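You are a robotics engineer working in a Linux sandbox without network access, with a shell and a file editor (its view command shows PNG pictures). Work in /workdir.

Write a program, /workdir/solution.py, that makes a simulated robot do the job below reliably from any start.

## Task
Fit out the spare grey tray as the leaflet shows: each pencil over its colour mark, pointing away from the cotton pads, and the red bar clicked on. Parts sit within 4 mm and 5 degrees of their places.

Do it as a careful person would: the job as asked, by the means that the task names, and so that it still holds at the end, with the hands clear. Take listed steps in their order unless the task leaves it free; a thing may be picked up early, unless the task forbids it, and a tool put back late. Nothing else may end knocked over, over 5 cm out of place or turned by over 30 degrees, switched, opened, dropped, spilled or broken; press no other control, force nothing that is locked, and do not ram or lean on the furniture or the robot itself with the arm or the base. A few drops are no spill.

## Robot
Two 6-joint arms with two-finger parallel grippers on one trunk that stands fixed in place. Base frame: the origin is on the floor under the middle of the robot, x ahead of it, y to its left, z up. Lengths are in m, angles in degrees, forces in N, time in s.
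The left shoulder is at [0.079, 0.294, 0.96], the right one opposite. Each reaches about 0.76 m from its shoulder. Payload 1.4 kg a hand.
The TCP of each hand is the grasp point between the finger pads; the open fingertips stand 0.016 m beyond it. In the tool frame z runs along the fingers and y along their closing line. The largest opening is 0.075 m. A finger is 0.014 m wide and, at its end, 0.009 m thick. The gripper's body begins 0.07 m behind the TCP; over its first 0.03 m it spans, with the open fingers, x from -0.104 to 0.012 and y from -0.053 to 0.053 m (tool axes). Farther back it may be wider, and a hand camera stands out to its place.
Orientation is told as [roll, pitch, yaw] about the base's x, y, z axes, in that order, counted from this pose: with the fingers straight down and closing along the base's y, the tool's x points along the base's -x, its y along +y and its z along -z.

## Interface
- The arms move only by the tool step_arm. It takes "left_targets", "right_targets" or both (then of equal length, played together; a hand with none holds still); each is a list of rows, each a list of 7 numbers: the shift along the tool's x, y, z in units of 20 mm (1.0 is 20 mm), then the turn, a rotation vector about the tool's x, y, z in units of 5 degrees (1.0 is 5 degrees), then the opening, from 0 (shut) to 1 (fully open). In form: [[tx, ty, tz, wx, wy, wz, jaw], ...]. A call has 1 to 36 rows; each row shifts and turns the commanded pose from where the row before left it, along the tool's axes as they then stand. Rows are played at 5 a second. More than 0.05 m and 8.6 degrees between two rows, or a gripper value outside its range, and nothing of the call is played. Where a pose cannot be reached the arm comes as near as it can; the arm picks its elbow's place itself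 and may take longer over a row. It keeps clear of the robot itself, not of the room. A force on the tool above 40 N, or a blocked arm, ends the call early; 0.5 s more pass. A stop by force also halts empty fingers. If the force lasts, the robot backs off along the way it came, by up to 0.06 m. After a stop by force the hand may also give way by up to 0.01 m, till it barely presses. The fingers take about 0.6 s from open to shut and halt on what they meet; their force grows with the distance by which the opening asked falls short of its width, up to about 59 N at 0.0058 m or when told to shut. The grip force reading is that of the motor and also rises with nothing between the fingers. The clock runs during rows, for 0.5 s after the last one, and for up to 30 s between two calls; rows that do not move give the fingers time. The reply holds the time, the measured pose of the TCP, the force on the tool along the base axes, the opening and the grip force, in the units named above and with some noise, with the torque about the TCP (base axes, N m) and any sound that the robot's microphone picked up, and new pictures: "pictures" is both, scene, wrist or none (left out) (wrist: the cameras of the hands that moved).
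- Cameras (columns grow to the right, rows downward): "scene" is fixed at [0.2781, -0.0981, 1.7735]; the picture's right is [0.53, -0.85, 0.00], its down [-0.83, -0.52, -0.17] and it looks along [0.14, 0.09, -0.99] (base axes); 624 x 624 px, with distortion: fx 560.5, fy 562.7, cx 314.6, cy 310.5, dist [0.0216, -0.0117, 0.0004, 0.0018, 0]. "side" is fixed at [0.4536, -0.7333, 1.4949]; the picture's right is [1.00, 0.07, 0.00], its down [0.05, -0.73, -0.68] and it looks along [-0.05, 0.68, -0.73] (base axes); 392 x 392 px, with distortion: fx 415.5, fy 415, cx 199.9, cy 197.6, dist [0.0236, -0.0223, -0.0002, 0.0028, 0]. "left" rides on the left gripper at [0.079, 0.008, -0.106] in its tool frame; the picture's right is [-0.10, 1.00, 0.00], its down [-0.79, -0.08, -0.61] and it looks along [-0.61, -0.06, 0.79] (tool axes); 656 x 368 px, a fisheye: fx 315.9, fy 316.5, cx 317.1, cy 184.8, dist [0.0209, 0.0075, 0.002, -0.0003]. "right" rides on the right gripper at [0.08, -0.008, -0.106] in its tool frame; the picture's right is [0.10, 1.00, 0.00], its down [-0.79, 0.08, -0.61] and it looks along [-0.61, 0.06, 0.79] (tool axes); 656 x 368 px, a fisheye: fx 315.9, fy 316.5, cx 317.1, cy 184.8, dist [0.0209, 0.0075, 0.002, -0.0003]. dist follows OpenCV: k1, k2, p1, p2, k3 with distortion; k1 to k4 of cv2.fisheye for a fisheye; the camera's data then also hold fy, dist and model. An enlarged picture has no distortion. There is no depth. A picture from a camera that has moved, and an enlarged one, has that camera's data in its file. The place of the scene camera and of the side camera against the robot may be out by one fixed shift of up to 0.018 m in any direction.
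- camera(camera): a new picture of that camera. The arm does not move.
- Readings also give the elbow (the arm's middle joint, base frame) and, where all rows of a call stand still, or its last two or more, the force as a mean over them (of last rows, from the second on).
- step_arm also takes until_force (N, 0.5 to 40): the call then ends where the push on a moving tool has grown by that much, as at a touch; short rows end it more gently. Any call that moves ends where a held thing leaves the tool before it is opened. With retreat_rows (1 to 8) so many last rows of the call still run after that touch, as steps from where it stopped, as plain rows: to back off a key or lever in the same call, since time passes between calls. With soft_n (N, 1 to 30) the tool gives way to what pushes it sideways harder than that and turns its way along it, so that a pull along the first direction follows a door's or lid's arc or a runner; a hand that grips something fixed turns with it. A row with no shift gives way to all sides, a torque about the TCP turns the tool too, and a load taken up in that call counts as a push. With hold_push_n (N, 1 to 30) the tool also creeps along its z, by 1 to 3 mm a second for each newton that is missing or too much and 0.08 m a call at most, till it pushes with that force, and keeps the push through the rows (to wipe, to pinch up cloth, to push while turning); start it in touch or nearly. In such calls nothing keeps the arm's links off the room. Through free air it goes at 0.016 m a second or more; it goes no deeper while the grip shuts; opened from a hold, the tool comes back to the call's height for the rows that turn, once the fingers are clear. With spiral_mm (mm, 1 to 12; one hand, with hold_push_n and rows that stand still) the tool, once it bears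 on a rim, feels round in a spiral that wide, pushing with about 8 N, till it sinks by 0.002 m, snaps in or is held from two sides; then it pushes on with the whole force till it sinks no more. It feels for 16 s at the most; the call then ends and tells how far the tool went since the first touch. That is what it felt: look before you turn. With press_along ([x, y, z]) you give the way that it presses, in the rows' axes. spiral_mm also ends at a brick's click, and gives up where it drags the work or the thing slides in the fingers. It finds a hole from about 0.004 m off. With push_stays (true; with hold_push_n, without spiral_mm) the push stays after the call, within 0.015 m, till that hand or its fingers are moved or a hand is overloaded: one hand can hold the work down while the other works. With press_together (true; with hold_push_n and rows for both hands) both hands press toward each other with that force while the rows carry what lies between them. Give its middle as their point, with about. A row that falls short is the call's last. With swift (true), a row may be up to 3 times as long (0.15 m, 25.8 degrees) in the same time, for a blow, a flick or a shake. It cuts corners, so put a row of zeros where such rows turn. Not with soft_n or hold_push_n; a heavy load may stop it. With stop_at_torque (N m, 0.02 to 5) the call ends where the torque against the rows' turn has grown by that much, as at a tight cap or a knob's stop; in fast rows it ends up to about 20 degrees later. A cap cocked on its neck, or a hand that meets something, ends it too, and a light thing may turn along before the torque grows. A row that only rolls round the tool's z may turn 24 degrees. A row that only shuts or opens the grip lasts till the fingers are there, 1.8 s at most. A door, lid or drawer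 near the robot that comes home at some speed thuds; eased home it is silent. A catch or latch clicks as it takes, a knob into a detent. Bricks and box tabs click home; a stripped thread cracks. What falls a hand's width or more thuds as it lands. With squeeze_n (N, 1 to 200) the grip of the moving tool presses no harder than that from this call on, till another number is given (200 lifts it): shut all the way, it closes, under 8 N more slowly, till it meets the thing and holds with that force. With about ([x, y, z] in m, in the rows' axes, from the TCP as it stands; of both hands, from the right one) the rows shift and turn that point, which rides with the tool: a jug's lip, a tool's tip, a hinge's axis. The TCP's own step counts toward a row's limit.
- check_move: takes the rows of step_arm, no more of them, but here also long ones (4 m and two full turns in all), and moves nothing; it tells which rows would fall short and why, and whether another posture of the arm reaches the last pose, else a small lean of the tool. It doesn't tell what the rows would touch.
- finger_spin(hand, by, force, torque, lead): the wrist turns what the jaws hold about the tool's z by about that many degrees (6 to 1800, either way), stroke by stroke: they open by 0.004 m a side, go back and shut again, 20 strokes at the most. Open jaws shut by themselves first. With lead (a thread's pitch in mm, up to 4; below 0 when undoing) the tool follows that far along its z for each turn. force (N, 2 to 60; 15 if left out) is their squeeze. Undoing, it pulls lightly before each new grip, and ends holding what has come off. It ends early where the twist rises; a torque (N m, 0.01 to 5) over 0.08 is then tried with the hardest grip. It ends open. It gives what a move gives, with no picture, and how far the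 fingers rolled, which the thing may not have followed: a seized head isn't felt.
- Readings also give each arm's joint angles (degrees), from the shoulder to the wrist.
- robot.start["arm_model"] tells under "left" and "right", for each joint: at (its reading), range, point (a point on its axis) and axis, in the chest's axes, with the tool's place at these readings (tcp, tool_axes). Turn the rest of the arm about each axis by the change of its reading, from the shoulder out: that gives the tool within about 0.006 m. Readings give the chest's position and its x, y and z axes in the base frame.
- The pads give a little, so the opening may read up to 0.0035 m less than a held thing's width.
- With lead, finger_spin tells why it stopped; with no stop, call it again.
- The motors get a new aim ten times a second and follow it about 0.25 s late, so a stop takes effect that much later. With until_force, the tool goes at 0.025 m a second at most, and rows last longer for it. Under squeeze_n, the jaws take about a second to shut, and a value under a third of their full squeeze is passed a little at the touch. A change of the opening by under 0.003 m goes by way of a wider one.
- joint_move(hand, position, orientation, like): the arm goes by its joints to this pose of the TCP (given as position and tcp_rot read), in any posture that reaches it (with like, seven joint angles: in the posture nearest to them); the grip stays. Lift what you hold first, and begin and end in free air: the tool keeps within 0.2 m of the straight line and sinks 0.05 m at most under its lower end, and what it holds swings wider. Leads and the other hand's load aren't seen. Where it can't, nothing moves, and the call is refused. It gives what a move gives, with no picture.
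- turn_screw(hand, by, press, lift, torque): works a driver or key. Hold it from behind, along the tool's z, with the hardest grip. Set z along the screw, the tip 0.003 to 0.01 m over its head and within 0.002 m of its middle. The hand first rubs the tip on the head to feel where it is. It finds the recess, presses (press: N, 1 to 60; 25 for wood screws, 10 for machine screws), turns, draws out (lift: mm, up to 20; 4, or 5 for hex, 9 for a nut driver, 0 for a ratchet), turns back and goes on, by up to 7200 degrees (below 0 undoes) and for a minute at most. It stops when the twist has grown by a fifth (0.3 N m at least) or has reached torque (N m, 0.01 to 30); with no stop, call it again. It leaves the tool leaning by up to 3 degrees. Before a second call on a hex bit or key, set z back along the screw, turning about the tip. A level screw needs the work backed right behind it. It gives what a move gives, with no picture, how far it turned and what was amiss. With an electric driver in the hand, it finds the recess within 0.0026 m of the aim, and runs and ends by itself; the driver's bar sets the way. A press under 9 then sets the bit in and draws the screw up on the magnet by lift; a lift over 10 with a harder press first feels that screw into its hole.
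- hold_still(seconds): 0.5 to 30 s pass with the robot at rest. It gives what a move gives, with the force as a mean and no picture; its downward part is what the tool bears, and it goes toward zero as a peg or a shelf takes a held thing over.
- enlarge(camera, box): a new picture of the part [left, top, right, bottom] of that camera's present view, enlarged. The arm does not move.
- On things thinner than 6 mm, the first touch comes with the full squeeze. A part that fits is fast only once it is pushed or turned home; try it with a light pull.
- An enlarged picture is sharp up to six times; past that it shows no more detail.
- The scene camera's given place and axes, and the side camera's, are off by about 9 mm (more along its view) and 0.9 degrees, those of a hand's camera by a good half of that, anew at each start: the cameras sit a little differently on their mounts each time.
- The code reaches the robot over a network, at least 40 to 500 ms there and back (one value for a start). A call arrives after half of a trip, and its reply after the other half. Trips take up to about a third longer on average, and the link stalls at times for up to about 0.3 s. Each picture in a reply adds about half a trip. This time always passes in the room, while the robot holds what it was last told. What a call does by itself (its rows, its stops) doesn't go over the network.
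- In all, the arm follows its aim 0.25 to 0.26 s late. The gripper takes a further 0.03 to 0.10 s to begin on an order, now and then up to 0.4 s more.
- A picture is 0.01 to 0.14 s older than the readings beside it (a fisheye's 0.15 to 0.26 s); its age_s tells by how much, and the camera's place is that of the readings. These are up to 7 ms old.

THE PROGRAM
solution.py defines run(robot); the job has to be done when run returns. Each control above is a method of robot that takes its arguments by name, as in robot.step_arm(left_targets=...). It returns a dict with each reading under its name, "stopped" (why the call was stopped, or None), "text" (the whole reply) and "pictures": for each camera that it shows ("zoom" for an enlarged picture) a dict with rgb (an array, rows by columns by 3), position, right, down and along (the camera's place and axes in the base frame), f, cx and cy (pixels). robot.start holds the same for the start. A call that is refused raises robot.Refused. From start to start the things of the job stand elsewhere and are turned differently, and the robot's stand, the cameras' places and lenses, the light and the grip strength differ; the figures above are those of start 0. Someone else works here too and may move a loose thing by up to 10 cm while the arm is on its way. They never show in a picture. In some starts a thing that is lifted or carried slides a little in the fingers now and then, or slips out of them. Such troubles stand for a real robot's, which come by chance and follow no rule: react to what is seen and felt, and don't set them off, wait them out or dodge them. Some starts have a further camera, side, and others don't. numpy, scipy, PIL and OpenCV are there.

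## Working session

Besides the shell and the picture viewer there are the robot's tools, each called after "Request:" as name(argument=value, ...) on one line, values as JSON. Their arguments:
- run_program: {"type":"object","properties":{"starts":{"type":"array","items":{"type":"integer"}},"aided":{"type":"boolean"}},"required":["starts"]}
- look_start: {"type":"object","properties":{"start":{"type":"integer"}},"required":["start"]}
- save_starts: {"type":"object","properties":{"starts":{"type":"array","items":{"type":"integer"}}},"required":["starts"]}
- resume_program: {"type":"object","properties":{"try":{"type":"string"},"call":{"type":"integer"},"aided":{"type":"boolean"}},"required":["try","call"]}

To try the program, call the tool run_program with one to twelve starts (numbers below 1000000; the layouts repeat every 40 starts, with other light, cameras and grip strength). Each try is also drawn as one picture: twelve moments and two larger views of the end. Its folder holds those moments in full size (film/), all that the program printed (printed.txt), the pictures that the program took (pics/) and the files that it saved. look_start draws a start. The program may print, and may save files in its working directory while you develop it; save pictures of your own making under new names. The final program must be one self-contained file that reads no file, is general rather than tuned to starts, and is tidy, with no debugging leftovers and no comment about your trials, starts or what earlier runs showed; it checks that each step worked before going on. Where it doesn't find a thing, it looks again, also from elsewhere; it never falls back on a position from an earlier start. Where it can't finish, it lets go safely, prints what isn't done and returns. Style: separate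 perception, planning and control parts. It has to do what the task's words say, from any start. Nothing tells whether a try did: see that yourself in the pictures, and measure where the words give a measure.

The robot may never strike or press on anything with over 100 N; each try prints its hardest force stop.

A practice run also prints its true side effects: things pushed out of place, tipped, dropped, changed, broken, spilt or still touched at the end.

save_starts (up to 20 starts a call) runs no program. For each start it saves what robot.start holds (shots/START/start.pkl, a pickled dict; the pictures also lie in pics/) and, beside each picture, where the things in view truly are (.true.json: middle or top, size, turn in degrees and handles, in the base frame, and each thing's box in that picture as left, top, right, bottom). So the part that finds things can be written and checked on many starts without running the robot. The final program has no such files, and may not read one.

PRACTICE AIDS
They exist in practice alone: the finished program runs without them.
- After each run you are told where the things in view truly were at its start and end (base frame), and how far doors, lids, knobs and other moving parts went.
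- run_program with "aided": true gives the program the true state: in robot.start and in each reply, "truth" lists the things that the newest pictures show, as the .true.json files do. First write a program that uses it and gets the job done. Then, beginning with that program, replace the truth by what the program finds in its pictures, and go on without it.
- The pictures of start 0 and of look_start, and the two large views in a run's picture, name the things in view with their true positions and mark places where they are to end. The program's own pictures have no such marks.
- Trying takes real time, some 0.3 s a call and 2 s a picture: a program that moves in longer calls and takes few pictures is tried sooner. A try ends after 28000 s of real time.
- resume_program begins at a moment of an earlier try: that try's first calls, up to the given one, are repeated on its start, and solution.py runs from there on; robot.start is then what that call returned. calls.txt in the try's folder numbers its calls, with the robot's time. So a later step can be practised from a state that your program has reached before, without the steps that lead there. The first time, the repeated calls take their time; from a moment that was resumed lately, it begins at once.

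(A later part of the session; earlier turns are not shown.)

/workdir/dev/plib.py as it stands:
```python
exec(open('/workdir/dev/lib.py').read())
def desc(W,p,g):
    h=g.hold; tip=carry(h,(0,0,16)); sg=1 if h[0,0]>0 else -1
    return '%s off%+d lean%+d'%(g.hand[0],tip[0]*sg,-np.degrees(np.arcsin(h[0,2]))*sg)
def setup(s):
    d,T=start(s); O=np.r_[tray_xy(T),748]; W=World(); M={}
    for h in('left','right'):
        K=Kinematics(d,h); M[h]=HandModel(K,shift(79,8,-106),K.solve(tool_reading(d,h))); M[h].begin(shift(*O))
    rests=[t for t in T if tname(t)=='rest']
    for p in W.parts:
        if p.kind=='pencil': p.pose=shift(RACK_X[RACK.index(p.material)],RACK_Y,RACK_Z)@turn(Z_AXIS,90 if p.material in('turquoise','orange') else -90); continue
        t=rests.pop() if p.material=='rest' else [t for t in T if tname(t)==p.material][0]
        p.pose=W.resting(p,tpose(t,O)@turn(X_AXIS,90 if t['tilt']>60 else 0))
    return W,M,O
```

```bash
cd /workdir && cat src/50_arm.py; cat dev/err4.py; cat dev/build.py
```

```text
# ======================================================================
# Control: the arms
# ======================================================================


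class Setback(Exception):
    """A step has not worked and has to be begun anew."""


class OutOfReach(Setback):
    """An arm has come as near to a pose as it can."""


class Arm:
    """Moves a hand through true poses in the board's frame, leading each joint by its friction.

    `part` is what the hand holds, `grasp` how it holds it, and `idle` tells that the fingers stand
    wide open and clear of things. A move that is cut short is a Setback.
    """

    LEAST_STEP = 0.12

    def __init__(self, robot, hand):
        self.robot, self.hand = robot, hand
        self.kinematics = Kinematics(robot.start, hand)
        self.command = tool_reading(robot.start, hand)
        lens = inverse(self.command) @ View(robot.start["pictures"][hand]).given
        self.model = HandModel(self.kinematics, lens, self.kinematics.solve(self.command))
        self.lag = Lag(self.kinematics)
        self.jaw, self.part, self.grasp, self.heard, self.idle = FULL_OPENING, None, None, "", True
        self._note(robot.start)

    @property
    def pose(self):
        return self.model.tool()

    @property
    def part_pose(self):
        return self.pose @ inverse(self.grasp.hold)

    @property
    def latched(self):
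        """Tells whether a clip has been heard to take, and has not been heard to come off since."""
        return max(self.heard.rfind("snap"), self.heard.rfind("click")) > self.heard.rfind("pop")

    @property
    def load(self):
        """The solids of what the hand holds, in the tool's frame."""
        return placed(self.part.solids, inverse(self.grasp.hold)) if self.part else []

    def points(self):
        """Points on the hand and its load, in the tool's frame."""
        load = [carry(inverse(self.grasp.hold), self.part.points)] if self.part else []
        return np.vstack([*hand_points(math.ceil(max(self.opening, self.jaw))), *load])

    def _note(self, reply, path=()):
        self.reply = reply
        self.opening = reply[self.hand + "_opening"] * 1000
        self.heard += str(reply.get("heard", ""))
        self.model.pass_through([*path, self.kinematics.solve(tool_reading(reply, self.hand))])

    def anchor(self):
        """Makes the commanded pose the one that the arm stands at, a little off the robot's body if need be."""
        for _ in range(4):
            self.command = tool_reading(self.reply, self.hand)
            angles = Rotation.from_matrix((self.command @ DOWN)[:3, :3]).as_euler("xyz", degrees=True)
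            try:
                self._note(self.robot.joint_move(hand=self.hand, position=(self.command[:3, 3] / 1000).tolist(),
                                                 orientation=angles.tolist()))
                if not self.reply["stopped"]:
                    return
            except self.robot.Refused:
                rows = [self._row(shift(6, 0, 3) @ self.command) for _ in range(3)]
                self._note(self.robot.step_arm(**{self.hand + "_targets": rows}))

    def _row(self, command):
        step, self.command = step_of(inverse(self.command) @ command), command
        return np.r_[step[:3] / 20, step[3:] / 5, self.jaw / FULL_OPENING].tolist()

    def _play(self, rows, path=(), **options):
        """Plays rows that lead along a path of joint readings."""
        for first in range(0, len(rows), 36):
            reply = self.robot.step_arm(**{self.hand + "_targets": rows[first:first + 36]}, **options)
            if reply["stopped"] or any("out of reach" in key for key in reply):
                self._note(reply)
                self.anchor()
                raise Setback(reply["stopped"]) if reply["stopped"] else OutOfReach(f"the {self.hand} arm falls short")
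            self._note(reply, path[first:first + 36][:-1])

    def follow(self, path, learn=True):
        """Takes the joint readings along a path, and learns from what is left how far to lead them."""
        joints, way, run, commands = self.model.joints, np.zeros(6), np.zeros(6), [self.command]
        for wanted in path:
            moving = np.abs(wanted - joints) > self.LEAST_STEP
            step = np.where(moving, wanted - joints, 0)
            run = np.where(step * way < 0, 0, run) + np.abs(step)
            joints, way = joints + step, np.where(moving, np.sign(step), way)
            aim = self.kinematics.within_limits(joints + self.lag.expected(joints, way))
            commands += between(commands[-1], self.kinematics.forward(aim), 48, 8.4)
        self._play([self._row(command) for command in commands[1:]], path)
        if learn:
            self.lag.learn(joints, way * (run > 0.5), aim - self.model.joints, np.linalg.norm(run))

    def swing(self, joints):
        """Turns all joints evenly to some readings."""
        count = int(np.abs(joints - self.model.joints).max() / 5) + 1
        self.follow(np.linspace(self.model.joints, joints, count + 1)[1:])

    def move(self, targets, pace=10.0, learn=True):
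        """Goes in straight lines through true poses, `pace` mm a row."""
        poses = [self.pose]
        for target in targets:
            poses += between(poses[-1], target, pace, min(7.0, pace / 3))
        joints, play, path = self.model.joints, self.model.play, []
        for t in poses[1:]:
            link = self.model.joints_for(t)
            play = np.clip(play - (link - joints - play), -self.model.BACKLASH, self.model.BACKLASH)
            joints = link - play
            path.append(joints)
        self.follow(path, learn)

    def creep(self, *targets):
        """A slow move that may touch things. Tells how far (mm) the hand has stayed above its aim."""
        self.move(targets, 3.5, learn=False)
        return (self.pose - targets[-1])[2, 3]

    def settle(self, target, tolerance):
        """Repeats the last bit of a move that has ended too far off along one of the board's axes."""
        for _ in range(3):
            if np.any(np.abs(self.pose - target)[:3, 3] > tolerance):
                self.creep(target)

    def _push(self, force, commands):
        """Goes through some commands while pushing straight down with a force (N). An `anchor` has to follow."""
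        down = (-self.command[2, :3]).tolist()
        self._play([self._row(command) for command in commands], hold_push_n=force, press_along=down)

    def click(self, force):
        """Presses the held part down with a force (N), and tells whether it has latched.

        If so, the fingers open while they still bear on it, so that they do not pull it off again.
        """
        self._push(force, [self.command] * 10)
        latched = self.latched
        if latched:
            self._push(5, [self.command] * 5)
            self.set_jaw(self.grasp.width + 7, ease=False)
        self.anchor()
        return latched

    def drag(self, force, shifts):
        """Pushes straight down with a force (N) through some level shifts, and tells how far it has come.

        The wrist gives way to the push and the friction, so the command is led on until the hand has followed.
        It ends early where the hand drops off what it pushes on.
        """
        start = self.pose
        self._push(force, [self.command] * 10)
        come = (self.pose - start)[:3, 3]
        for step in np.repeat(shifts, 3, axis=0):
            miss = (step - come) * (1, 1, 0)
            if miss @ unit(step) > min(8, np.linalg.norm(shifts[-1]) / 6):
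                aim = shift(*miss @ self.model.base[:3, :3]) @ self.command @ pose(self.pose[:3, :3].T @ start[:3, :3])
                self._push(force, between(self.command, aim, 6, 1.5))
                if (self.pose - start)[2, 3] < come[2] - 4:
                    break
                come = (self.pose - start)[:3, 3]
        self.anchor()
        return come * (1, 1, 0)

    def _ease(self):
        """Rows after which the joints rest within their friction, pressing on nothing."""
        joints = self.model.joints
        middle = joints + self.lag.expected(joints, np.zeros(6))
        band = 0.5 * np.abs(joints + self.lag.expected(joints, np.ones(6)) - middle)
        eased = np.clip(self.kinematics.solve(self.command), middle - band, middle + band)
        return [self._row(command) for command in between(self.command, self.kinematics.forward(eased), 48, 8.4)]

    def set_jaw(self, opening, ease=True, **options):
        """Opens or shuts the fingers, by default once the joints have eased."""
        rows = self._ease() if ease else []
        self.jaw, self.idle = float(np.clip(opening, 0, FULL_OPENING)), False
        self._play(rows + [self._row(self.command)], **options)

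    def open_wide(self, *targets):
        """Opens the hand as far as the chest leaves room for, here and at some poses that it is to go to."""
        opening = next((opening for opening in (FULL_OPENING, 62, 50, 40) if all(
            chest_room(self.model, t, np.vstack(hand_points(int(opening)))) > 15 for t in (self.pose, *targets))), 30)
        if opening != self.jaw:
            self.set_jaw(opening)
        self.idle = True

    def picture(self):
        """A picture from the hand at rest, with the camera's pose as the readings give it."""
        self._play(self._ease(), pictures="wrist")
        view = View(self.reply["pictures"][self.hand])
        view.pose = self.model.camera()
        return view


class Crew:
    """Both arms: the one at work is routed over all obstacles, the other waits at the side."""

    GATE, PARK = (340, 280, 1000, 0), (60, 560, 1010, 90)

    def __init__(self, robot, world):
        self.world, self.parked = world, set()
        self.arms = {hand: Arm(robot, hand) for hand in ("left", "right")}
        self.models = {hand: arm.model for hand, arm in self.arms.items()}

    @staticmethod
    def _joints(arm, station):
        x, y, z, yaw = station
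        side = 1 if arm.hand == "left" else -1
        return arm.kinematics.solve(shift(x, side * y, z) @ turn(Z_AXIS, side * yaw) @ DOWN)

    @property
    def latched(self):
        return any(arm.latched for arm in self.arms.values())

    def forget_sounds(self):
        for arm in self.arms.values():
            arm.heard = ""

    def at_work(self):
        return [arm for arm in self.arms.values() if arm not in self.parked]

    def nearest(self):
        """The arm that is at work, or else the one whose shoulder is nearer to the tray."""
        return min(self.at_work() or self.arms.values(), key=lambda arm: np.linalg.norm(arm.model.stand[:2, 3]))

    def beside(self, arm):
        """The solids of the other hand and its load, if it is at work too."""
        return [solid for other in self.at_work() if other is not arm
                for solid in placed(sum(hand_solids(other.opening), []) + other.load, other.pose)]

    def swing_aside(self, arm):
        """Parks an arm that stands high over the table."""
        arm.swing(self._joints(arm, self.PARK))
        self.parked.add(arm)

    def park(self, arm):
        if arm not in self.parked:
            self.travel(arm, arm.model.tool_at(self._joints(arm, self.GATE)))
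            self.swing_aside(arm)

    def call_up(self, hand=None):
        """Gives the work area to one arm, or clears it."""
        for arm in self.at_work():
            if arm.hand != hand:
                self.park(arm)
        return self.arms.get(hand)

    def travel(self, arm, target):
        if arm in self.parked:
            self.parked.remove(arm)
            arm.swing(self._joints(arm, self.GATE))
        if arm.idle:
            arm.open_wide(target)
        way = route(arm.model, target, arm.points(), self.world.obstacles() + self.beside(arm))
        arm.follow([arm.model.joints_for(t) for t in way])
        if arm.idle:
            arm.open_wide()
# subset job: only what lies far away
def close(J):
    P=J.world.parts; bar=P[-1]
    if bar.tried and bar.pose is None: J.scout.search(bar)
    if not hasattr(J,'far'): J.far=[p for p in P[1:3] if p.pose is None or p.pose[0,3]>255 or p.pose[0,3]<-90][:1]
    for p in J.far:
        if not p.fitted: J.persist(p.name,functools.partial(J.fitter.fit,p),6)
    J.fitter.fit(bar)
Job.close=close
import glob,sys
parts=[open(f).read().rstrip('\n') for f in sorted(glob.glob('/workdir/src/*.py'))]
parts+=[open('/workdir/dev/'+n+'.py').read().rstrip('\n') for n in sys.argv[1:]]
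s='\n\n\n'.join(parts)+'\n'
compile(s,'solution.py','exec')
open('/workdir/solution.py','w').write(s); print(len(s.splitlines()),'lines')
```

```bash
cd /workdir && export OMP_NUM_THREADS=1 OPENBLAS_NUM_THREADS=1 && (K="pencil block divider" nohup python dev/u2.py 0 3 5 8 10 13 16 19 22 25 26 28 > /tmp/c.txt 2>&1 &)
```

```text
(no output)
```

Request:
run_program(starts=[210,53,133,185,66,146])

```text
start 210: the program ran to its end; ended at 191 s after 78 calls; force stops 0; side effects: none; picture: runs/042_start210/film.png
truly, at the start (base frame, m): tray divider middle [0.581, 0.075, 0.761], turned -90.0 degrees; pencil rest middle [0.574, -0.168, 0.757], turned 75.0 degrees; pencil rest middle [0.587, -0.263, 0.757], turned -31.0 degrees; carmine studio pencil middle [0.472, 0.23, 0.767], turned -90.0 degrees; tangerine studio pencil middle [0.586, 0.23, 0.767], turned 90.0 degrees; lemon studio pencil middle [0.358, 0.23, 0.767], turned -90.0 degrees; leaf studio pencil middle [0.548, 0.23, 0.767], turned -90.0 degrees; turquoise studio pencil middle [0.434, 0.23, 0.767], turned 90.0 degrees; cobalt studio pencil middle [0.624, 0.23, 0.767], turned -90.0 degrees; plum studio pencil middle [0.396, 0.23, 0.767], turned -90.0 degrees; blush studio pencil middle [0.51, 0.23, 0.767], turned -90.0 degrees; banded cotton pad bundle middle [0.346, -0.288, 0.76], turned -145.0 degrees; pink block eraser middle [0.501, -0.389, 0.747], turned 110.0 degrees; green block eraser middle [0.417, -0.416, 0.747], turned 84.0 degrees; clip bar middle [0.694, -0.038, 0.751], turned -169.0 degrees; spare grey tray middle [0.406, -0.045, 0.763], turned -90.0 degrees
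truly, at the end (base frame, m): tray divider middle [0.581, 0.075, 0.761], turned -90.0 degrees; pencil rest middle [0.574, -0.168, 0.757], turned 75.0 degrees; pencil rest middle [0.587, -0.263, 0.757], turned -31.0 degrees; carmine studio pencil middle [0.472, 0.23, 0.767], turned -90.0 degrees; tangerine studio pencil middle [0.586, 0.23, 0.767], turned 90.0 degrees; lemon studio pencil middle [0.358, 0.23, 0.767], turned -90.0 degrees; leaf studio pencil middle [0.548, 0.23, 0.767], turned -90.0 degrees; turquoise studio pencil middle [0.434, 0.23, 0.767], turned 90.0 degrees; cobalt studio pencil middle [0.624, 0.23, 0.767], turned -90.0 degrees; plum studio pencil middle [0.396, 0.23, 0.767], turned -90.0 degrees; blush studio pencil middle [0.51, 0.23, 0.767], turned -90.0 degrees; banded cotton pad bundle middle [0.346, -0.288, 0.76], turned -145.0 degrees; pink block eraser middle [0.501, -0.389, 0.747], turned 110.0 degrees; green block eraser middle [0.417, -0.416, 0.747], turned 84.0 degrees; clip bar middle [0.406, -0.1, 0.782], turned 90.0 degrees

start 53: the program ran to its end; ended at 405 s after 115 calls; force stops 0; side effects: none; picture: runs/042_start53/film.png
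truly, at the start (base frame, m): tray divider middle [0.481, 0.025, 0.761], turned -90.0 degrees; pencil rest middle [0.599, -0.016, 0.749], turned -6.0 degrees; pencil rest middle [0.194, -0.058, 0.749], turned -177.0 degrees; carmine studio pencil middle [0.372, 0.18, 0.767], turned -90.0 degrees; tangerine studio pencil middle [0.486, 0.18, 0.767], turned 90.0 degrees; lemon studio pencil middle [0.258, 0.18, 0.767], turned -90.0 degrees; leaf studio pencil middle [0.448, 0.18, 0.767], turned -90.0 degrees; turquoise studio pencil middle [0.334, 0.18, 0.767], turned 90.0 degrees; cobalt studio pencil middle [0.524, 0.18, 0.767], turned -90.0 degrees; plum studio pencil middle [0.296, 0.18, 0.767], turned -90.0 degrees; blush studio pencil middle [0.41, 0.18, 0.767], turned -90.0 degrees; banded cotton pad bundle middle [0.461, -0.339, 0.76], turned 153.0 degrees; pink block eraser middle [0.426, -0.237, 0.755], turned 57.0 degrees; green block eraser middle [0.524, -0.169, 0.755], turned -140.0 degrees; clip bar middle [0.567, -0.23, 0.756], turned 98.0 degrees; spare grey tray middle [0.306, -0.095, 0.763], turned -90.0 degrees
truly, at the end (base frame, m): tray divider middle [0.481, 0.025, 0.761], turned -90.0 degrees; pencil rest middle [0.599, -0.016, 0.749], turned -6.0 degrees; pencil rest middle [0.307, -0.099, 0.761], turned -90.0 degrees; carmine studio pencil middle [0.372, 0.18, 0.767], turned -90.0 degrees; tangerine studio pencil middle [0.486, 0.18, 0.767], turned 90.0 degrees; lemon studio pencil middle [0.258, 0.18, 0.767], turned -90.0 degrees; leaf studio pencil middle [0.448, 0.18, 0.767], turned -90.0 degrees; turquoise studio pencil middle [0.334, 0.18, 0.767], turned 90.0 degrees; cobalt studio pencil middle [0.524, 0.18, 0.767], turned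 -90.0 degrees; plum studio pencil middle [0.296, 0.18, 0.767], turned -90.0 degrees; blush studio pencil middle [0.41, 0.18, 0.767], turned -90.0 degrees; banded cotton pad bundle middle [0.461, -0.339, 0.76], turned 153.0 degrees; pink block eraser middle [0.426, -0.237, 0.755], turned 57.0 degrees; green block eraser middle [0.524, -0.169, 0.755], turned -140.0 degrees; clip bar middle [0.307, -0.15, 0.782], turned 90.0 degrees

start 133: the program ran to its end; ended at 512 s after 124 calls; force stops 0; side effects: none; picture: runs/042_start133/film.png
truly, at the start (base frame, m): tray divider middle [0.481, 0.025, 0.761], turned -90.0 degrees; pencil rest middle [0.599, -0.016, 0.749], turned -6.0 degrees; pencil rest middle [0.194, -0.058, 0.749], turned -177.0 degrees; carmine studio pencil middle [0.372, 0.18, 0.767], turned -90.0 degrees; tangerine studio pencil middle [0.486, 0.18, 0.767], turned 90.0 degrees; lemon studio pencil middle [0.258, 0.18, 0.767], turned -90.0 degrees; leaf studio pencil middle [0.448, 0.18, 0.767], turned -90.0 degrees; turquoise studio pencil middle [0.334, 0.18, 0.767], turned 90.0 degrees; cobalt studio pencil middle [0.524, 0.18, 0.767], turned -90.0 degrees; plum studio pencil middle [0.296, 0.18, 0.767], turned -90.0 degrees; blush studio pencil middle [0.41, 0.18, 0.767], turned -90.0 degrees; banded cotton pad bundle middle [0.461, -0.339, 0.76], turned 153.0 degrees; pink block eraser middle [0.426, -0.237, 0.755], turned 57.0 degrees; green block eraser middle [0.524, -0.169, 0.755], turned -140.0 degrees; clip bar middle [0.567, -0.23, 0.756], turned 98.0 degrees; pencil project board middle [0.391, -0.06, 0.754], turned -90.0 degrees
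truly, at the end (base frame, m): tray divider middle [0.477, 0.025, 0.761], turned -90.0 degrees; pencil rest middle [0.599, -0.016, 0.749], turned -6.0 degrees; pencil rest middle [0.194, -0.058, 0.749], turned -177.0 degrees; carmine studio pencil middle [0.367, 0.179, 0.767], turned -90.0 degrees; tangerine studio pencil middle [0.481, 0.18, 0.767], turned 90.0 degrees; lemon studio pencil middle [0.253, 0.179, 0.767], turned -90.0 degrees; leaf studio pencil middle [0.443, 0.18, 0.767], turned -90.0 degrees; turquoise studio pencil middle [0.329, 0.179, 0.767], turned 90.0 degrees; cobalt studio pencil middle [0.519, 0.18, 0.767], turned -90.0 degrees; plum studio pencil middle [0.291, 0.179, 0.767], turned -90.0 degrees; blush studio pencil middle [0.405, 0.179, 0.767], turned -90.0 degrees; banded cotton pad bundle middle [0.459, -0.339, 0.76], turned 153.0 degrees; pink block eraser middle [0.423, -0.237, 0.755], turned 57.0 degrees; green block eraser middle [0.521, -0.169, 0.755], turned -140.0 degrees; clip bar middle [0.565, -0.23, 0.756], turned 99.0 degrees

start 185: the program ran to its end; ended at 219 s after 85 calls; force stops 0; side effects: none; picture: runs/042_start185/film.png
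truly, at the start (base frame, m): tray divider middle [0.581, 0.025, 0.761], turned -90.0 degrees; pencil rest middle [0.682, 0.157, 0.743], turned -17.0 degrees; pencil rest middle [0.699, -0.091, 0.749], turned -179.0 degrees; carmine studio pencil middle [0.472, 0.18, 0.767], turned -90.0 degrees; tangerine studio pencil middle [0.586, 0.18, 0.767], turned 90.0 degrees; lemon studio pencil middle [0.358, 0.18, 0.767], turned -90.0 degrees; leaf studio pencil middle [0.548, 0.18, 0.767], turned -90.0 degrees; turquoise studio pencil middle [0.434, 0.18, 0.767], turned 90.0 degrees; cobalt studio pencil middle [0.624, 0.18, 0.767], turned -90.0 degrees; plum studio pencil middle [0.396, 0.18, 0.767], turned -90.0 degrees; blush studio pencil middle [0.51, 0.18, 0.767], turned -90.0 degrees; banded cotton pad bundle middle [0.386, -0.298, 0.76], turned 175.0 degrees; pink block eraser middle [0.436, -0.369, 0.755], turned -157.0 degrees; green block eraser middle [0.587, -0.365, 0.755], turned 55.0 degrees; clip bar middle [0.617, -0.246, 0.758], turned 116.0 degrees; spare grey tray middle [0.406, -0.095, 0.763], turned -90.0 degrees
truly, at the end (base frame, m): tray divider middle [0.581, 0.025, 0.761], turned -90.0 degrees; pencil rest middle [0.682, 0.157, 0.743], turned -11.0 degrees; pencil rest middle [0.406, -0.099, 0.761], turned -90.0 degrees; carmine studio pencil middle [0.472, 0.18, 0.767], turned -90.0 degrees; tangerine studio pencil middle [0.586, 0.18, 0.767], turned 90.0 degrees; lemon studio pencil middle [0.358, 0.18, 0.767], turned -90.0 degrees; leaf studio pencil middle [0.548, 0.18, 0.767], turned -90.0 degrees; turquoise studio pencil middle [0.434, 0.18, 0.767], turned 90.0 degrees; cobalt studio pencil middle [0.624, 0.18, 0.767], turned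 -90.0 degrees; plum studio pencil middle [0.396, 0.18, 0.767], turned -90.0 degrees; blush studio pencil middle [0.51, 0.18, 0.767], turned -90.0 degrees; banded cotton pad bundle middle [0.386, -0.298, 0.76], turned 175.0 degrees; pink block eraser middle [0.436, -0.369, 0.755], turned -157.0 degrees; green block eraser middle [0.587, -0.365, 0.755], turned 55.0 degrees; clip bar middle [0.406, -0.149, 0.782], turned 90.0 degrees

start 66: the program ran to its end; ended at 295 s after 107 calls; force stops 0; side effects: none; picture: runs/042_start66/film.png
truly, at the start (base frame, m): tray divider middle [0.581, 0.025, 0.761], turned -90.0 degrees; pencil rest middle [0.696, -0.085, 0.749], turned 0.0 degrees; pencil rest middle [0.669, 0.044, 0.749], turned 178.0 degrees; carmine studio pencil middle [0.472, 0.18, 0.767], turned -90.0 degrees; tangerine studio pencil middle [0.586, 0.18, 0.767], turned 90.0 degrees; lemon studio pencil middle [0.358, 0.18, 0.767], turned -90.0 degrees; leaf studio pencil middle [0.548, 0.18, 0.767], turned -90.0 degrees; turquoise studio pencil middle [0.434, 0.18, 0.767], turned 90.0 degrees; cobalt studio pencil middle [0.624, 0.18, 0.767], turned -90.0 degrees; plum studio pencil middle [0.396, 0.18, 0.767], turned -90.0 degrees; blush studio pencil middle [0.51, 0.18, 0.767], turned -90.0 degrees; banded cotton pad bundle middle [0.356, -0.39, 0.76], turned 67.0 degrees; pink block eraser middle [0.563, -0.267, 0.755], turned -70.0 degrees; green block eraser middle [0.588, -0.34, 0.755], turned 100.0 degrees; clip bar middle [0.579, -0.185, 0.759], turned -90.0 degrees; pencil project board middle [0.491, -0.06, 0.754], turned -90.0 degrees
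truly, at the end (base frame, m): tray divider middle [0.581, 0.025, 0.761], turned -90.0 degrees; pencil rest middle [0.696, -0.085, 0.749], turned 0.0 degrees; pencil rest middle [0.406, -0.1, 0.761], turned -90.0 degrees; carmine studio pencil middle [0.472, 0.18, 0.767], turned -90.0 degrees; tangerine studio pencil middle [0.586, 0.18, 0.767], turned 90.0 degrees; lemon studio pencil middle [0.358, 0.18, 0.767], turned -90.0 degrees; leaf studio pencil middle [0.548, 0.18, 0.767], turned -90.0 degrees; turquoise studio pencil middle [0.434, 0.18, 0.767], turned 90.0 degrees; cobalt studio pencil middle [0.624, 0.18, 0.767], turned -90.0 degrees; plum studio pencil middle [0.396, 0.18, 0.767], turned -90.0 degrees; blush studio pencil middle [0.51, 0.18, 0.767], turned -90.0 degrees; banded cotton pad bundle middle [0.356, -0.39, 0.76], turned 67.0 degrees; pink block eraser middle [0.563, -0.267, 0.755], turned -70.0 degrees; green block eraser middle [0.588, -0.34, 0.755], turned 100.0 degrees; clip bar middle [0.406, -0.15, 0.782], turned -90.0 degrees

start 146: the program ran to its end; ended at 311 s after 110 calls; force stops 0; side effects: none; picture: runs/042_start146/film.png
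truly, at the start (base frame, m): tray divider middle [0.581, 0.025, 0.761], turned -90.0 degrees; pencil rest middle [0.696, -0.085, 0.749], turned 0.0 degrees; pencil rest middle [0.669, 0.044, 0.749], turned 178.0 degrees; carmine studio pencil middle [0.472, 0.18, 0.767], turned -90.0 degrees; tangerine studio pencil middle [0.586, 0.18, 0.767], turned 90.0 degrees; lemon studio pencil middle [0.358, 0.18, 0.767], turned -90.0 degrees; leaf studio pencil middle [0.548, 0.18, 0.767], turned -90.0 degrees; turquoise studio pencil middle [0.434, 0.18, 0.767], turned 90.0 degrees; cobalt studio pencil middle [0.624, 0.18, 0.767], turned -90.0 degrees; plum studio pencil middle [0.396, 0.18, 0.767], turned -90.0 degrees; blush studio pencil middle [0.51, 0.18, 0.767], turned -90.0 degrees; banded cotton pad bundle middle [0.356, -0.39, 0.76], turned 67.0 degrees; pink block eraser middle [0.563, -0.267, 0.755], turned -70.0 degrees; green block eraser middle [0.588, -0.34, 0.755], turned 100.0 degrees; clip bar middle [0.579, -0.185, 0.759], turned -90.0 degrees; spare grey tray middle [0.406, -0.095, 0.763], turned -90.0 degrees
truly, at the end (base frame, m): tray divider middle [0.581, 0.025, 0.761], turned -90.0 degrees; pencil rest middle [0.696, -0.085, 0.749], turned 0.0 degrees; pencil rest middle [0.405, -0.1, 0.761], turned -90.0 degrees; carmine studio pencil middle [0.472, 0.18, 0.767], turned -90.0 degrees; tangerine studio pencil middle [0.586, 0.18, 0.767], turned 90.0 degrees; lemon studio pencil middle [0.358, 0.18, 0.767], turned -90.0 degrees; leaf studio pencil middle [0.548, 0.18, 0.767], turned -90.0 degrees; turquoise studio pencil middle [0.434, 0.18, 0.767], turned 90.0 degrees; cobalt studio pencil middle [0.624, 0.18, 0.767], turned -90.0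 degrees; plum studio pencil middle [0.396, 0.18, 0.767], turned -90.0 degrees; blush studio pencil middle [0.51, 0.18, 0.767], turned -90.0 degrees; banded cotton pad bundle middle [0.356, -0.39, 0.76], turned 67.0 degrees; pink block eraser middle [0.563, -0.267, 0.755], turned -70.0 degrees; green block eraser middle [0.588, -0.34, 0.755], turned 100.0 degrees; clip bar middle [0.406, -0.15, 0.782], turned -90.0 degrees
```

```bash
cd /workdir && cat /tmp/c.txt; cat runs/042_start133/out.txt | cut -c1-220 | head -150
```

```text
0 [356. -95.] di(175,120,13|0)l19:1w3z3 pi(104,275,18|90)l10:4w7z-3 pu(-10,275,18|90)l10:3w7z-3 bl(218,275,18|90)l10:3r7w7z-3 tu(28,275,18|90)l0:3w7z-4 gr(142,275,18|90)l0:2w7z-4 ye(-48,275,18|90)l0:2w7z-4 or(180,275,18|90)l0:2w7z-4 re(66,275,18|90)l10:4w7z-3 co(-57,-313,10|47)r0:0w44z-2 gr(96,-293,7|29)r0:1w24z1 pi(220,-78,7|38)r10:3r-13w24z2 35s
3 [306.  55.] di(175,120,13|0)l10:1r-7w3z2 pi(104,275,18|90)l0:3w7z-4 pu(-10,275,18|90)l0:2w7z-4 bl(218,275,18|90)l0:2w7z-4 tu(28,275,18|90)l0:2w7z-4 gr(142,275,18|90)l0:2w7z-4 ye(-48,275,18|90)l0:2w7z-4 or(180,275,18|90)l0:2w7z-4 re(66,275,18|90)l0:3w7z-4 co(170,-184,12|52)r19:1w44z-0 gr(134,-359,0|110)r0:4w24z1 pi(11,-323,4|140)r0:5w24z1 37s
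5 [356. -95.] di(175,120,13|0)l19:1w3z3 pi(104,275,18|90)l10:4w7z-3 pu(-10,275,18|90)l10:3w7z-3 bl(218,275,18|90)l10:3r7w7z-3 tu(28,275,18|90)l0:3w7z-4 gr(142,275,18|90)l0:2w7z-4 ye(-48,275,18|90)l0:2w7z-4 or(180,275,18|90)l0:2w7z-4 re(66,275,18|90)l10:4w7z-3 co(-55,-260,12|51)r0:0w44z-2 gr(95,-313,3|172)r0:1w24z1 pi(109,-221,7|112)r0:1w24z1 90s
8 [256.   5.] di(175,120,13|0)l10:4w3z2 pi(104,275,18|90)l0:3w7z-4 pu(-10,275,18|90)l0:2r-7w7z-4 bl(218,275,18|90)l0:2w7z-4 tu(28,275,18|90)l0:2w7z-4 gr(142,275,18|90)l0:2w7z-4 ye(-48,275,18|90)l0:4r-25w7z-4 or(180,275,18|90)l0:4w7z-4 re(66,275,18|90)l0:5w7z-4 co(-61,-313,10|88)D6(60,50)r46:r0:0w44z-2 gr(190,-120,7|68)l0:8r-13w24z1 pi(12,-352,0|16)r0:14w56z1Sl0:7w24z1 122s
10 [406. -45.] di(175,120,13|0)l19:2r-7w3z3 pi(104,275,18|90)l0:4w7z-4 pu(-10,275,18|90)l0:2w7z-4 bl(218,275,18|90)l0:3r21w7z-4 tu(28,275,18|90)l0:2w7z-4 gr(142,275,18|90)l0:2w7z-4 ye(-48,275,18|90)l0:2w7z-4 or(180,275,18|90)l0:2r-7w7z-4 re(66,275,18|90)l10:4w7z-3 co(-60,-243,12|35)r10:1w43z-1 gr(11,-371,0|174)r0:1w24z1 pi(95,-344,0|19)r10:1w24z2 87s
13 [306. -95.] di(175,120,13|0)l10:2w3z2 pi(104,275,18|90)l0:4w7z-4 pu(-10,275,18|90)l0:2w7z-4 bl(218,275,18|90)l0:2w7z-4 tu(28,275,18|90)l0:3r7w7z-4 gr(142,275,18|90)l0:2w7z-4 ye(-48,275,18|90)l0:2w7z-4 or(180,275,18|90)l10:3w7z-3 re(66,275,18|90)l10:4w7z-3 co(155,-244,12|153)r0:0w44z-2 gr(218,-74,7|130)r10:1w24z2 pi(120,-142,7|147)r10:1w24z2 54s
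16 [406.   5.] di(175,120,13|0)l19:1w3z3 pi(104,275,18|90)l0:3w7z-4 pu(-10,275,18|90)l0:2w7z-4 bl(218,275,18|90)l0:3r13w7z-4 tu(28,275,18|90)l0:2w7z-4 gr(142,275,18|90)l0:2w7z-4 ye(-48,275,18|90)l0:2w7z-4 or(180,275,18|90)l0:2r-7w7z-4 re(66,275,18|90)l10:4w7z-3 co(-60,-327,9|69)r19:2w43z-0 gr(28,-318,4|138)r10:1w24z2 pi(-52,-215,7|102)r19:2w24z2 53s
19 [306. -95.] di(175,120,13|0)l10:2w3z2 pi(104,275,18|90)l0:4w7z-4 pu(-10,275,18|90)l0:2w7z-4 bl(218,275,18|90)l0:2w7z-4 tu(28,275,18|90)l0:3r7w7z-4 gr(142,275,18|90)l0:2w7z-4 ye(-48,275,18|90)l0:2w7z-4 or(180,275,18|90)l10:3w7z-3 re(66,275,18|90)l10:4w7z-3 co(199,-342,4|171)r0:0w43z-2 gr(172,-72,7|135)r10:1w24z2 pi(-39,-350,0|80)r10:1w24z2 46s
22 [306.  55.] di(175,120,13|0)l10:1r-7w3z2 pi(104,275,18|90)l0:3w7z-4 pu(-10,275,18|90)l0:2w7z-4 bl(218,275,18|90)l0:2w7z-4 tu(28,275,18|90)l0:2w7z-4 gr(142,275,18|90)l0:2w7z-4 ye(-48,275,18|90)l0:2w7z-4 or(180,275,18|90)l0:2w7z-4 re(66,275,18|90)l0:3w7z-4 co(-50,-200,12|0)l0:4w43z-2 gr(128,-159,7|109)l19:4r7w24z2 pi(35,-369,0|19)r0:5w24z1 38s
25 [406. -95.] di(175,120,13|0)l19:2r-7w3z3 pi(104,275,18|90)l10:4w7z-3 pu(-10,275,18|90)l10:3w7z-3 bl(218,275,18|90)l19:4r13w7z-2 tu(28,275,18|90)l10:3w7z-3 gr(142,275,18|90)l10:3w7z-3 ye(-48,275,18|90)l10:3w7z-3 or(180,275,18|90)l0:3r-7w7z-4 re(66,275,18|90)l27:5w7z-2 co(-20,-203,12|175)r10:0w44z-1 gr(181,-270,7|145)r19:2w24z2 pi(30,-274,7|113)r0:1w24z1 39s
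26 [406. -95.] di(175,120,13|0)l19:2r-7w3z3 pi(104,275,18|90)l10:4w7z-3 pu(-10,275,18|90)l10:3w7z-3 bl(218,275,18|90)l19:4r13w7z-2 tu(28,275,18|90)l10:3w7z-3 gr(142,275,18|90)l10:3w7z-3 ye(-48,275,18|90)l10:3w7z-3 or(180,275,18|90)l0:3r-7w7z-4 re(66,275,18|90)l27:5w7z-2 co(-50,-295,12|67)r10:0w44z-1 gr(182,-245,7|10)r19:2w24z2 pi(157,-172,7|20)r10:1w24z2 42s
28 [406.  55.] di(175,120,13|0)l10:1w3z2 pi(104,275,18|90)l0:3w7z-4 pu(-10,275,18|90)l0:2w7z-4 bl(218,275,18|90)l0:3r13w7z-4 tu(28,275,18|90)l0:2w7z-4 gr(142,275,18|90)l0:2w7z-4 ye(-48,275,18|90)l0:2w7z-4 or(180,275,18|90)l0:2r-7w7z-4 re(66,275,18|90)l0:3w7z-4 co(169,-200,12|37)r19:4w44z-0 gr(130,-322,4|70)r10:3w24z2 pi(-32,-331,3|71)r27:4w24z3 38s
[11 11] survey scene (295.4 -99.1 749.4 -0.1 -0.2 0.4)
[11 11]   located first pencil rest (-116.8 32.4 -5.0 -67.8 -71.6 71.6) False
[11 11]   located second pencil rest (292.8 79.4 0.9 -0.1 -0.1 83.8) False
[11 11]   located cotton pads (154.3 -244.4 12.4 -0.1 -1.3 153.2) False
[11 11]   located green eraser (217.6 -74.3 7.3 -0.4 -0.9 130.0) False
[11 11]   located pink eraser (119.4 -141.9 7.3 -0.5 -1.2 146.7) False
[11 11]   located red bar (260.7 -135.2 8.8 -0.2 4.1 8.6) False
[14 43]  look l 0.86 798  (-13.6 -7.1 -0.9) open 75.0
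[16 49]  look l 0.83 257  (2.5 4.4 -0.6) open 75.0
[18 52]  look l 0.86 425  (-1.0 -0.5 -0.5) open 75.0
[20 56]  look l 0.91 804  (0.2 0.1 -0.1) open 75.0
[22 60]  look l 0.90 427  (0.8 -0.9 1.0) open 75.0
[22 60] mount (-3.9 -0.7 -0.6 0.0 0.4 -0.2) off (-0.0 -0.1 -0.2 -0.0 0.9 -1.2)
[27 78]  look r 0.80 422  (-13.4 -12.8 -3.1) open 75.3
[29 84]  look r 0.87 639  (11.0 6.2 -1.7) open 75.3
[31 88]  look r 0.81 401  (-0.2 -0.3 -1.0) open 75.3
[33 92]  look r 0.78 379  (0.3 0.5 -0.3) open 75.3
[35 96]  look r 0.85 363  (0.2 0.5 -0.5) open 75.3
[35 96] mount (4.8 -2.8 3.4 -0.2 0.5 0.2) off (0.5 0.1 -0.0 1.9 1.7 0.6)
[35 96] ===== first pencil rest r164 (308.2 -93.9 750.8) (295.8 -92.5 752.0)
[35 96]   plan None
[35 96] PRINT first pencil rest: no hand can take it where it lies
[35 96]   free_hands
[35 96] ===== first pencil rest r257 (308.2 -93.9 750.8) (295.8 -92.5 752.0)
[35 96]   SEARCH first pencil rest
[44 133] survey scene (295.4 -99.1 749.4 -0.1 -0.2 0.4)
[44 133]   located first pencil rest (-117.4 42.7 -5.1 -67.8 -71.6 71.8) False
[47 153]  look r 0.95 502  (1.6 0.1 0.2) open 75.3
[49 160]  look r 0.76 230  (-0.0 1.5 -0.3) open 75.3
[49 160]   track first pencil rest sh 1.00 n 3 g 0.43 d (-6.2 -0.0 0.3 0.0 -0.0 0.2)   
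[49 160]   STUDY first pencil rest True (-116.0 35.2 -2.4 -36.4 -35.2 88.7) 
[49 160]   plan None
[49 160] PRINT first pencil rest: no hand can take it where it lies
[49 160]   free_hands
[49 160] ===== first pencil rest r428 (308.2 -93.9 750.8) (292.0 -96.3 749.8)
[49 160]   SEARCH first pencil rest
[58 199] survey scene (295.4 -99.1 749.4 -0.1 -0.2 0.4)
[58 199]   located first pencil rest (-116.8 32.2 -5.0 -67.8 -71.6 71.6) False
[61 216]  look r 0.94 488  (0.8 -0.6 -0.4) open 75.3
[63 224]  look r 0.78 226  (-0.2 0.3 -0.8) open 75.3
[63 224]   track first pencil rest sh 0.80 n 4 g 0.47 d (2.5 -0.2 0.0 -0.0 0.0 0.0)   
[63 224]   STUDY first pencil rest True (-117.0 37.3 -6.2 -63.8 -69.8 72.4) 
[63 224]   plan None
[63 224] PRINT first pencil rest: no hand can take it where it lies
[63 224]   free_hands
[63 224] ===== first pencil rest r533 (308.2 -93.9 750.8) (291.0 -96.8 750.0)
[63 224]   SEARCH first pencil rest
[72 263] survey scene (295.4 -99.1 749.4 -0.1 -0.2 0.4)
[72 263]   located first pencil rest (-116.8 32.9 -5.0 -67.8 -71.6 71.6) False
[75 282]  look r 0.95 494  (-0.2 -0.8 -1.1) open 75.3
[77 289]  look r 0.83 236  (0.6 -0.1 0.0) open 75.3
[77 289]   track first pencil rest sh 0.86 n 6 g 0.43 d (1.0 -0.1 -0.2 -0.0 0.0 -0.2)   
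[77 289]   STUDY first pencil rest True (-117.1 38.2 -7.0 -62.4 -69.3 72.5) 
[77 289]   plan None
[77 289] PRINT first pencil rest: no hand can take it where it lies
[77 289]   free_hands
[77 289] ===== first pencil rest r635 (308.2 -93.9 750.8) (291.0 -96.6 750.3)
[77 289]   SEARCH first pencil rest
[86 328] survey scene (295.4 -99.1 749.4 -0.1 -0.2 0.4)
[86 328]   located first pencil rest (-116.8 32.7 -5.0 -67.8 -71.6 71.6) False
[89 344]  look r 0.95 489  (-0.5 0.0 -0.4) open 75.3
[91 351]  look r 0.79 231  (0.3 0.1 0.4) open 75.3
[91 351]   track first pencil rest sh 0.71 n 5 g 0.46 d (2.2 -0.2 -0.1 -0.0 0.1 -0.2)   
[91 351]   STUDY first pencil rest True (-111.4 37.4 0.8 -1.7 -1.9 93.3) 
[91 351]   plan 19.7 l tip(44.5 0.0 -0.3) z(-1.7 0.0 -9.8) w6.0 open 16 swing (30.0 0.0 0.0)
[95 391]    jaw 62.0 -> 62.0 0.0 (-0.0 -0.3 -0.0)
[98 396]  look l 0.77 185  (-0.1 0.1 0.4) open 74.9
[98 396]   track first pencil rest sh 1.00 n 27 g 0.55 d (-0.4 1.1 0.2 0.1 0.3 0.1)   
[98 396]   plan 19.6 l tip(44.5 0.0 0.8) z(-1.7 0.0 -9.8) w6.0 open 16 swing (30.0 0.0 0.0)
[99 423]    jaw 16.0 -> 15.8 0.2 (4.2 0.1 -2.4)
[101 427]    creep (22.9 4.3 30.3 0.8 -2.8 1.8) F (9.8 4.8 20.6)
[102 430]    creep (22.7 4.3 30.2 0.7 -3.2 1.9) F (9.8 5.4 19.7)
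[103 433]    creep (22.4 4.2 30.1 0.7 -3.5 1.8) F (8.1 6.0 19.7)
[104 436]    creep (22.3 3.9 29.7 0.8 -3.6 1.7) F (6.8 5.0 19.2)
[104 436] PRINT first pencil rest: the fingers have met something
[104 436]   free_hands
[105 437]    jaw 20.7 -> 20.8 0.1 (1.6 0.7 4.9)
[106 438]    creep (0.3 0.3 -0.2 0.0 0.0 -0.2) F (-0.7 0.5 -1.4)
[108 440] ===== first pencil rest r809 (308.0 -93.5 749.6) (291.2 -96.3 749.9)
[108 440]   SEARCH first pencil rest
[117 448] survey scene (295.4 -99.1 749.4 -0.1 -0.2 0.4)
[117 448]   located first pencil rest (-113.5 49.0 -5.0 -67.8 -71.5 71.5) False
[120 466]  look r 0.94 511  (4.3 -0.9 -0.3) open 75.3
[122 473]  look r 0.79 242  (2.9 -0.0 -0.0) open 75.3
[122 473]   track first pencil rest sh 0.50 n 1 g 0.22 d (31.3 0.0 0.0 -0.0 0.0 0.1) UNSURE WIDE 
[122 473]   STUDY first pencil rest True (-112.3 38.4 -3.6 -33.4 -38.1 86.7) 
[122 473]   plan None
[122 473] PRINT first pencil rest: no hand can take it where it lies
[122 473] PRINT Given up at: first pencil rest
[122 473]   free_hands
[124 512] PRINT Not done: divider, first pencil rest, second pencil rest, pink pencil, purple pencil, blue pencil, turquoise pencil, green pencil, yellow pencil, orange pencil, red pencil, cotton pads, green eraser, pink
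[124 512] END r947
```

```bash
cd /workdir && cat dev/sum.sh; cat runs/042_start53/out.txt | cut -c1-220 | head -80
```

```text
#!/bin/bash
# sum.sh run : short report per start
for d in runs/$1_start*; do echo "## $d $(grep -c . $d/out.txt) $(tail -1 $d/out.txt)"; grep -E "PRINT|CRASH|STOPPED|HANDOVER|SLIDE|ERR|EXTRA|Error" $d/out.txt | cut -c1-${2:-130} | head -${3:-14}; done
[11 14] survey scene (319.7 -64.2 734.2 0.2 -0.6 -0.0)
[11 14]   located first pencil rest (-118.7 56.5 -5.0 -67.5 -71.4 71.9) False
[11 14]   located second pencil rest (292.6 79.6 0.8 -0.0 -0.0 83.9) False
[11 14]   located cotton pads (155.0 -243.0 12.5 -0.1 -0.5 153.3) False
[11 14]   located green eraser (217.6 -73.9 7.3 -0.5 -0.4 130.1) False
[11 14]   located pink eraser (119.8 -141.9 7.3 -0.4 0.1 146.7) False
[11 14]   located red bar (260.6 -134.6 8.9 -0.4 4.4 8.4) False
[14 51]  look l 0.84 829  (20.6 30.6 -20.2) open 75.0
[16 58]  look l 0.79 254  (-7.8 -6.4 2.3) open 75.0
[18 63]  look l 0.87 416  (0.6 -2.4 -0.1) open 75.0
[20 67]  look l 0.87 682  (0.6 0.3 0.4) open 75.0
[22 72]  look l 0.90 380  (0.6 0.2 0.3) open 75.0
[22 72] mount (1.1 1.3 9.9 -0.2 -0.0 -0.3) off (0.4 -0.0 0.2 -1.0 0.8 -1.5)
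[27 92]  look r 0.83 436  (18.8 24.4 -15.5) open 74.8
[29 99]  look r 0.86 559  (-1.6 -2.3 -8.7) open 74.8
[31 104]  look r 0.88 391  (0.8 -1.9 1.1) open 74.8
[33 108]  look r 0.79 362  (1.1 -1.0 0.2) open 74.8
[35 113]  look r 0.86 312  (-0.4 0.4 -0.4) open 74.8
[35 113] mount (-4.9 -1.1 3.1 0.3 0.2 0.0) off (0.6 0.5 0.6 1.4 2.8 0.5)
[35 113] ===== first pencil rest r184 (305.7 -95.7 751.2) (297.5 -95.7 747.3)
[35 113]   plan None
[35 113] PRINT first pencil rest: no hand can take it where it lies
[35 113]   free_hands
[35 113] ===== first pencil rest r286 (305.7 -95.7 751.2) (297.5 -95.7 747.3)
[35 113]   SEARCH first pencil rest
[44 152] survey scene (319.7 -64.2 734.2 0.2 -0.6 -0.0)
[44 152]   located first pencil rest (-118.8 56.5 -5.0 -67.4 -71.4 71.9) False
[47 172]  look r 0.92 477  (1.9 0.7 -1.8) open 74.8
[49 179]  look r 0.73 263  (2.0 4.4 1.5) open 74.8
[49 179]   track first pencil rest sh 0.31 n 4 g 0.19 d (0.3 4.2 0.3 0.1 0.4 -1.9) UNSURE WIDE 
[49 179]   STUDY first pencil rest True (-110.5 31.0 0.7 0.3 -0.4 86.0) 
[49 179]   plan 13.7 l tip(-17.5 0.0 -0.2) z(-1.7 0.0 -9.8) w6.0 open 15 swing (25.0 -0.0 -0.0)
[53 226]    jaw 62.0 -> 61.9 0.0 (0.2 -0.0 -0.0)
[56 233]  look l 0.93 124  (-0.3 -0.2 0.1) open 74.9
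[56 233]   track first pencil rest sh 1.00 n 26 g 0.47 d (6.2 1.8 0.1 0.1 -0.2 6.7)   
[56 233]   plan 14.9 l tip(-17.5 0.0 -2.6) z(-1.7 0.0 -9.8) w6.0 open 15 swing (25.0 -0.0 0.0)
[57 261]    jaw 15.4 -> 15.3 0.1 (-0.1 -0.1 0.2)
[59 265]    creep (-2.2 -0.8 3.2 -0.1 0.7 0.1) F (1.0 -1.7 2.4)
[60 266]    creep (-2.2 0.2 2.0 0.1 0.7 0.1) F (-1.1 0.8 4.5)
[61 267]    creep (-2.2 0.1 2.1 0.0 0.7 0.1) F (1.3 -1.6 4.5)
[62 269]    creep (-2.2 0.1 2.1 0.0 0.7 0.0) F (0.3 0.3 3.6)
[63 270]    creep (-2.3 0.3 5.0 0.0 0.7 0.0) F (-0.3 -0.4 5.4)
[64 272]    jaw 0.0 -> 5.3 26.8 (0.2 0.0 -0.0)
[65 274]    creep (1.1 -1.9 0.2 -0.5 -0.2 0.0) F (0.8 -1.6 -0.9)
[68 282]  look l 0.81 621  (-0.2 1.0 -0.8) open 5.3
[68 282]   in_hand first pencil rest sh 0.98 n 54 g 0.28 d (0.2 0.4 -0.5 1.2 0.3 0.4)   
[70 286]  look l 0.81 590  (1.0 -0.7 1.0) open 5.3
[70 286]   in_hand first pencil rest sh 0.98 n 55 g 0.31 d (0.3 0.1 -0.5 0.8 0.3 -0.0)   
[71 289]    creep (-1.2 1.6 0.6 0.2 0.1 -0.0) F (-3.8 4.5 0.5)
[72 292]    creep (-1.3 1.8 4.2 0.2 0.4 -0.0) F (1.0 0.4 5.2)
[73 294]    creep (-1.7 1.5 15.3 0.2 0.5 -0.1) F (1.3 -1.4 10.2)
[76 299]  look l 0.77 572  (1.7 -0.4 -0.6) open 5.3
[76 299]   in_hand first pencil rest sh 1.00 n 55 g 0.34 d (-0.1 -0.0 -0.2 0.6 0.5 -0.1)   
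[77 301]    creep (0.5 1.3 -1.0 -0.2 -0.1 0.2) F (-1.0 1.5 -0.9)
[78 303]    creep (0.6 -0.5 0.5 -0.4 -0.3 0.0) F (1.3 -0.4 0.3)
[79 306]    creep (-0.8 0.2 -0.7 -0.1 -0.0 -0.1) F (-0.4 0.6 -0.3)
[80 308]    creep (-0.4 0.4 0.7 -0.1 -0.0 0.0) F (0.5 -0.5 2.3)
[81 310]    jaw 13.0 -> 13.5 0.0 (-0.0 0.1 -0.8)
[82 311]    creep (-0.3 0.6 0.6 -0.2 -0.1 0.0) F (0.4 -0.1 -0.9)
[86 320]  look l 0.82 280  (-0.8 0.3 0.3) open 74.6
[86 320]   in_place first pencil rest sh 1.00 n 57 g 0.30 d (0.1 1.0 0.0 -0.7 0.0 -0.0)   
[86 320]   SEEN first pencil rest True (0.1 1.0 0.0 -0.7 0.0 -0.0) 
[86 320] ===== red bar r572 (305.8 -95.9 750.7) (295.5 -100.7 748.5)
[86 320]   plan 6.8 r tip(2.0 0.0 4.1) z(1.7 0.0 -9.8) w8.0 open 24 swing (-0.0 -0.0 -0.0)
[91 344]  look r 0.91 227  (-2.1 -2.5 1.2) open 74.8
[91 344]   track red bar sh 1.00 n 101 g 0.88 d (-0.3 -1.1 -0.4 0.1 -0.1 0.1)   
[91 344]   plan 7.2 r tip(2.0 0.0 4.1) z(1.7 0.0 -9.8) w8.0 open 24 swing (0.0 0.0 -0.0)
[92 355]    jaw 24.0 -> 24.3 0.1 (-3.6 -0.3 -7.9)
[94 358]    creep (-1.5 -0.6 -1.2 -0.1 0.5 -0.0) F (0.3 0.2 1.1)
[95 360]    jaw 0.0 -> 6.6 42.4 (0.2 -0.0 -0.8)
[96 362]    creep (1.7 -0.1 4.8 -0.0 -0.5 -0.0) F (0.9 0.2 -1.0)
[99 370]  look r 0.85 770  (-0.1 -0.9 -0.2) open 6.8
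[99 370]   in_hand red bar sh 0.99 n 75 g 0.82 d (-0.0 0.0 -0.2 0.1 -0.1 -0.1)   
[99 370]   lower (0.0 0.0 2.0 0.0 0.0 0.0)
[101 374]    creep (-1.1 0.2 0.9 0.1 -0.0 0.2) F (-0.6 0.8 1.2)
[102 377] EXTRA [('heard', 'snap')]
[102 377]     push (300.9 -142.7 798.1) (3.1 -10.7 -0.5) (-3.3 -2.0 21.0)
[103 379]     push (301.2 -142.8 799.7) (3.2 -10.7 -0.5) (-0.7 0.4 8.4)
[104 380]    jaw 15.0 -> 15.0 0.1 (0.1 -0.1 0.5)
[105 382]    press 20 (-0.6 -0.2 -3.2 0.1 0.3 0.1) (-1.8 -54.9 32.8 0.2 0.2 0.2) 'snap'
```

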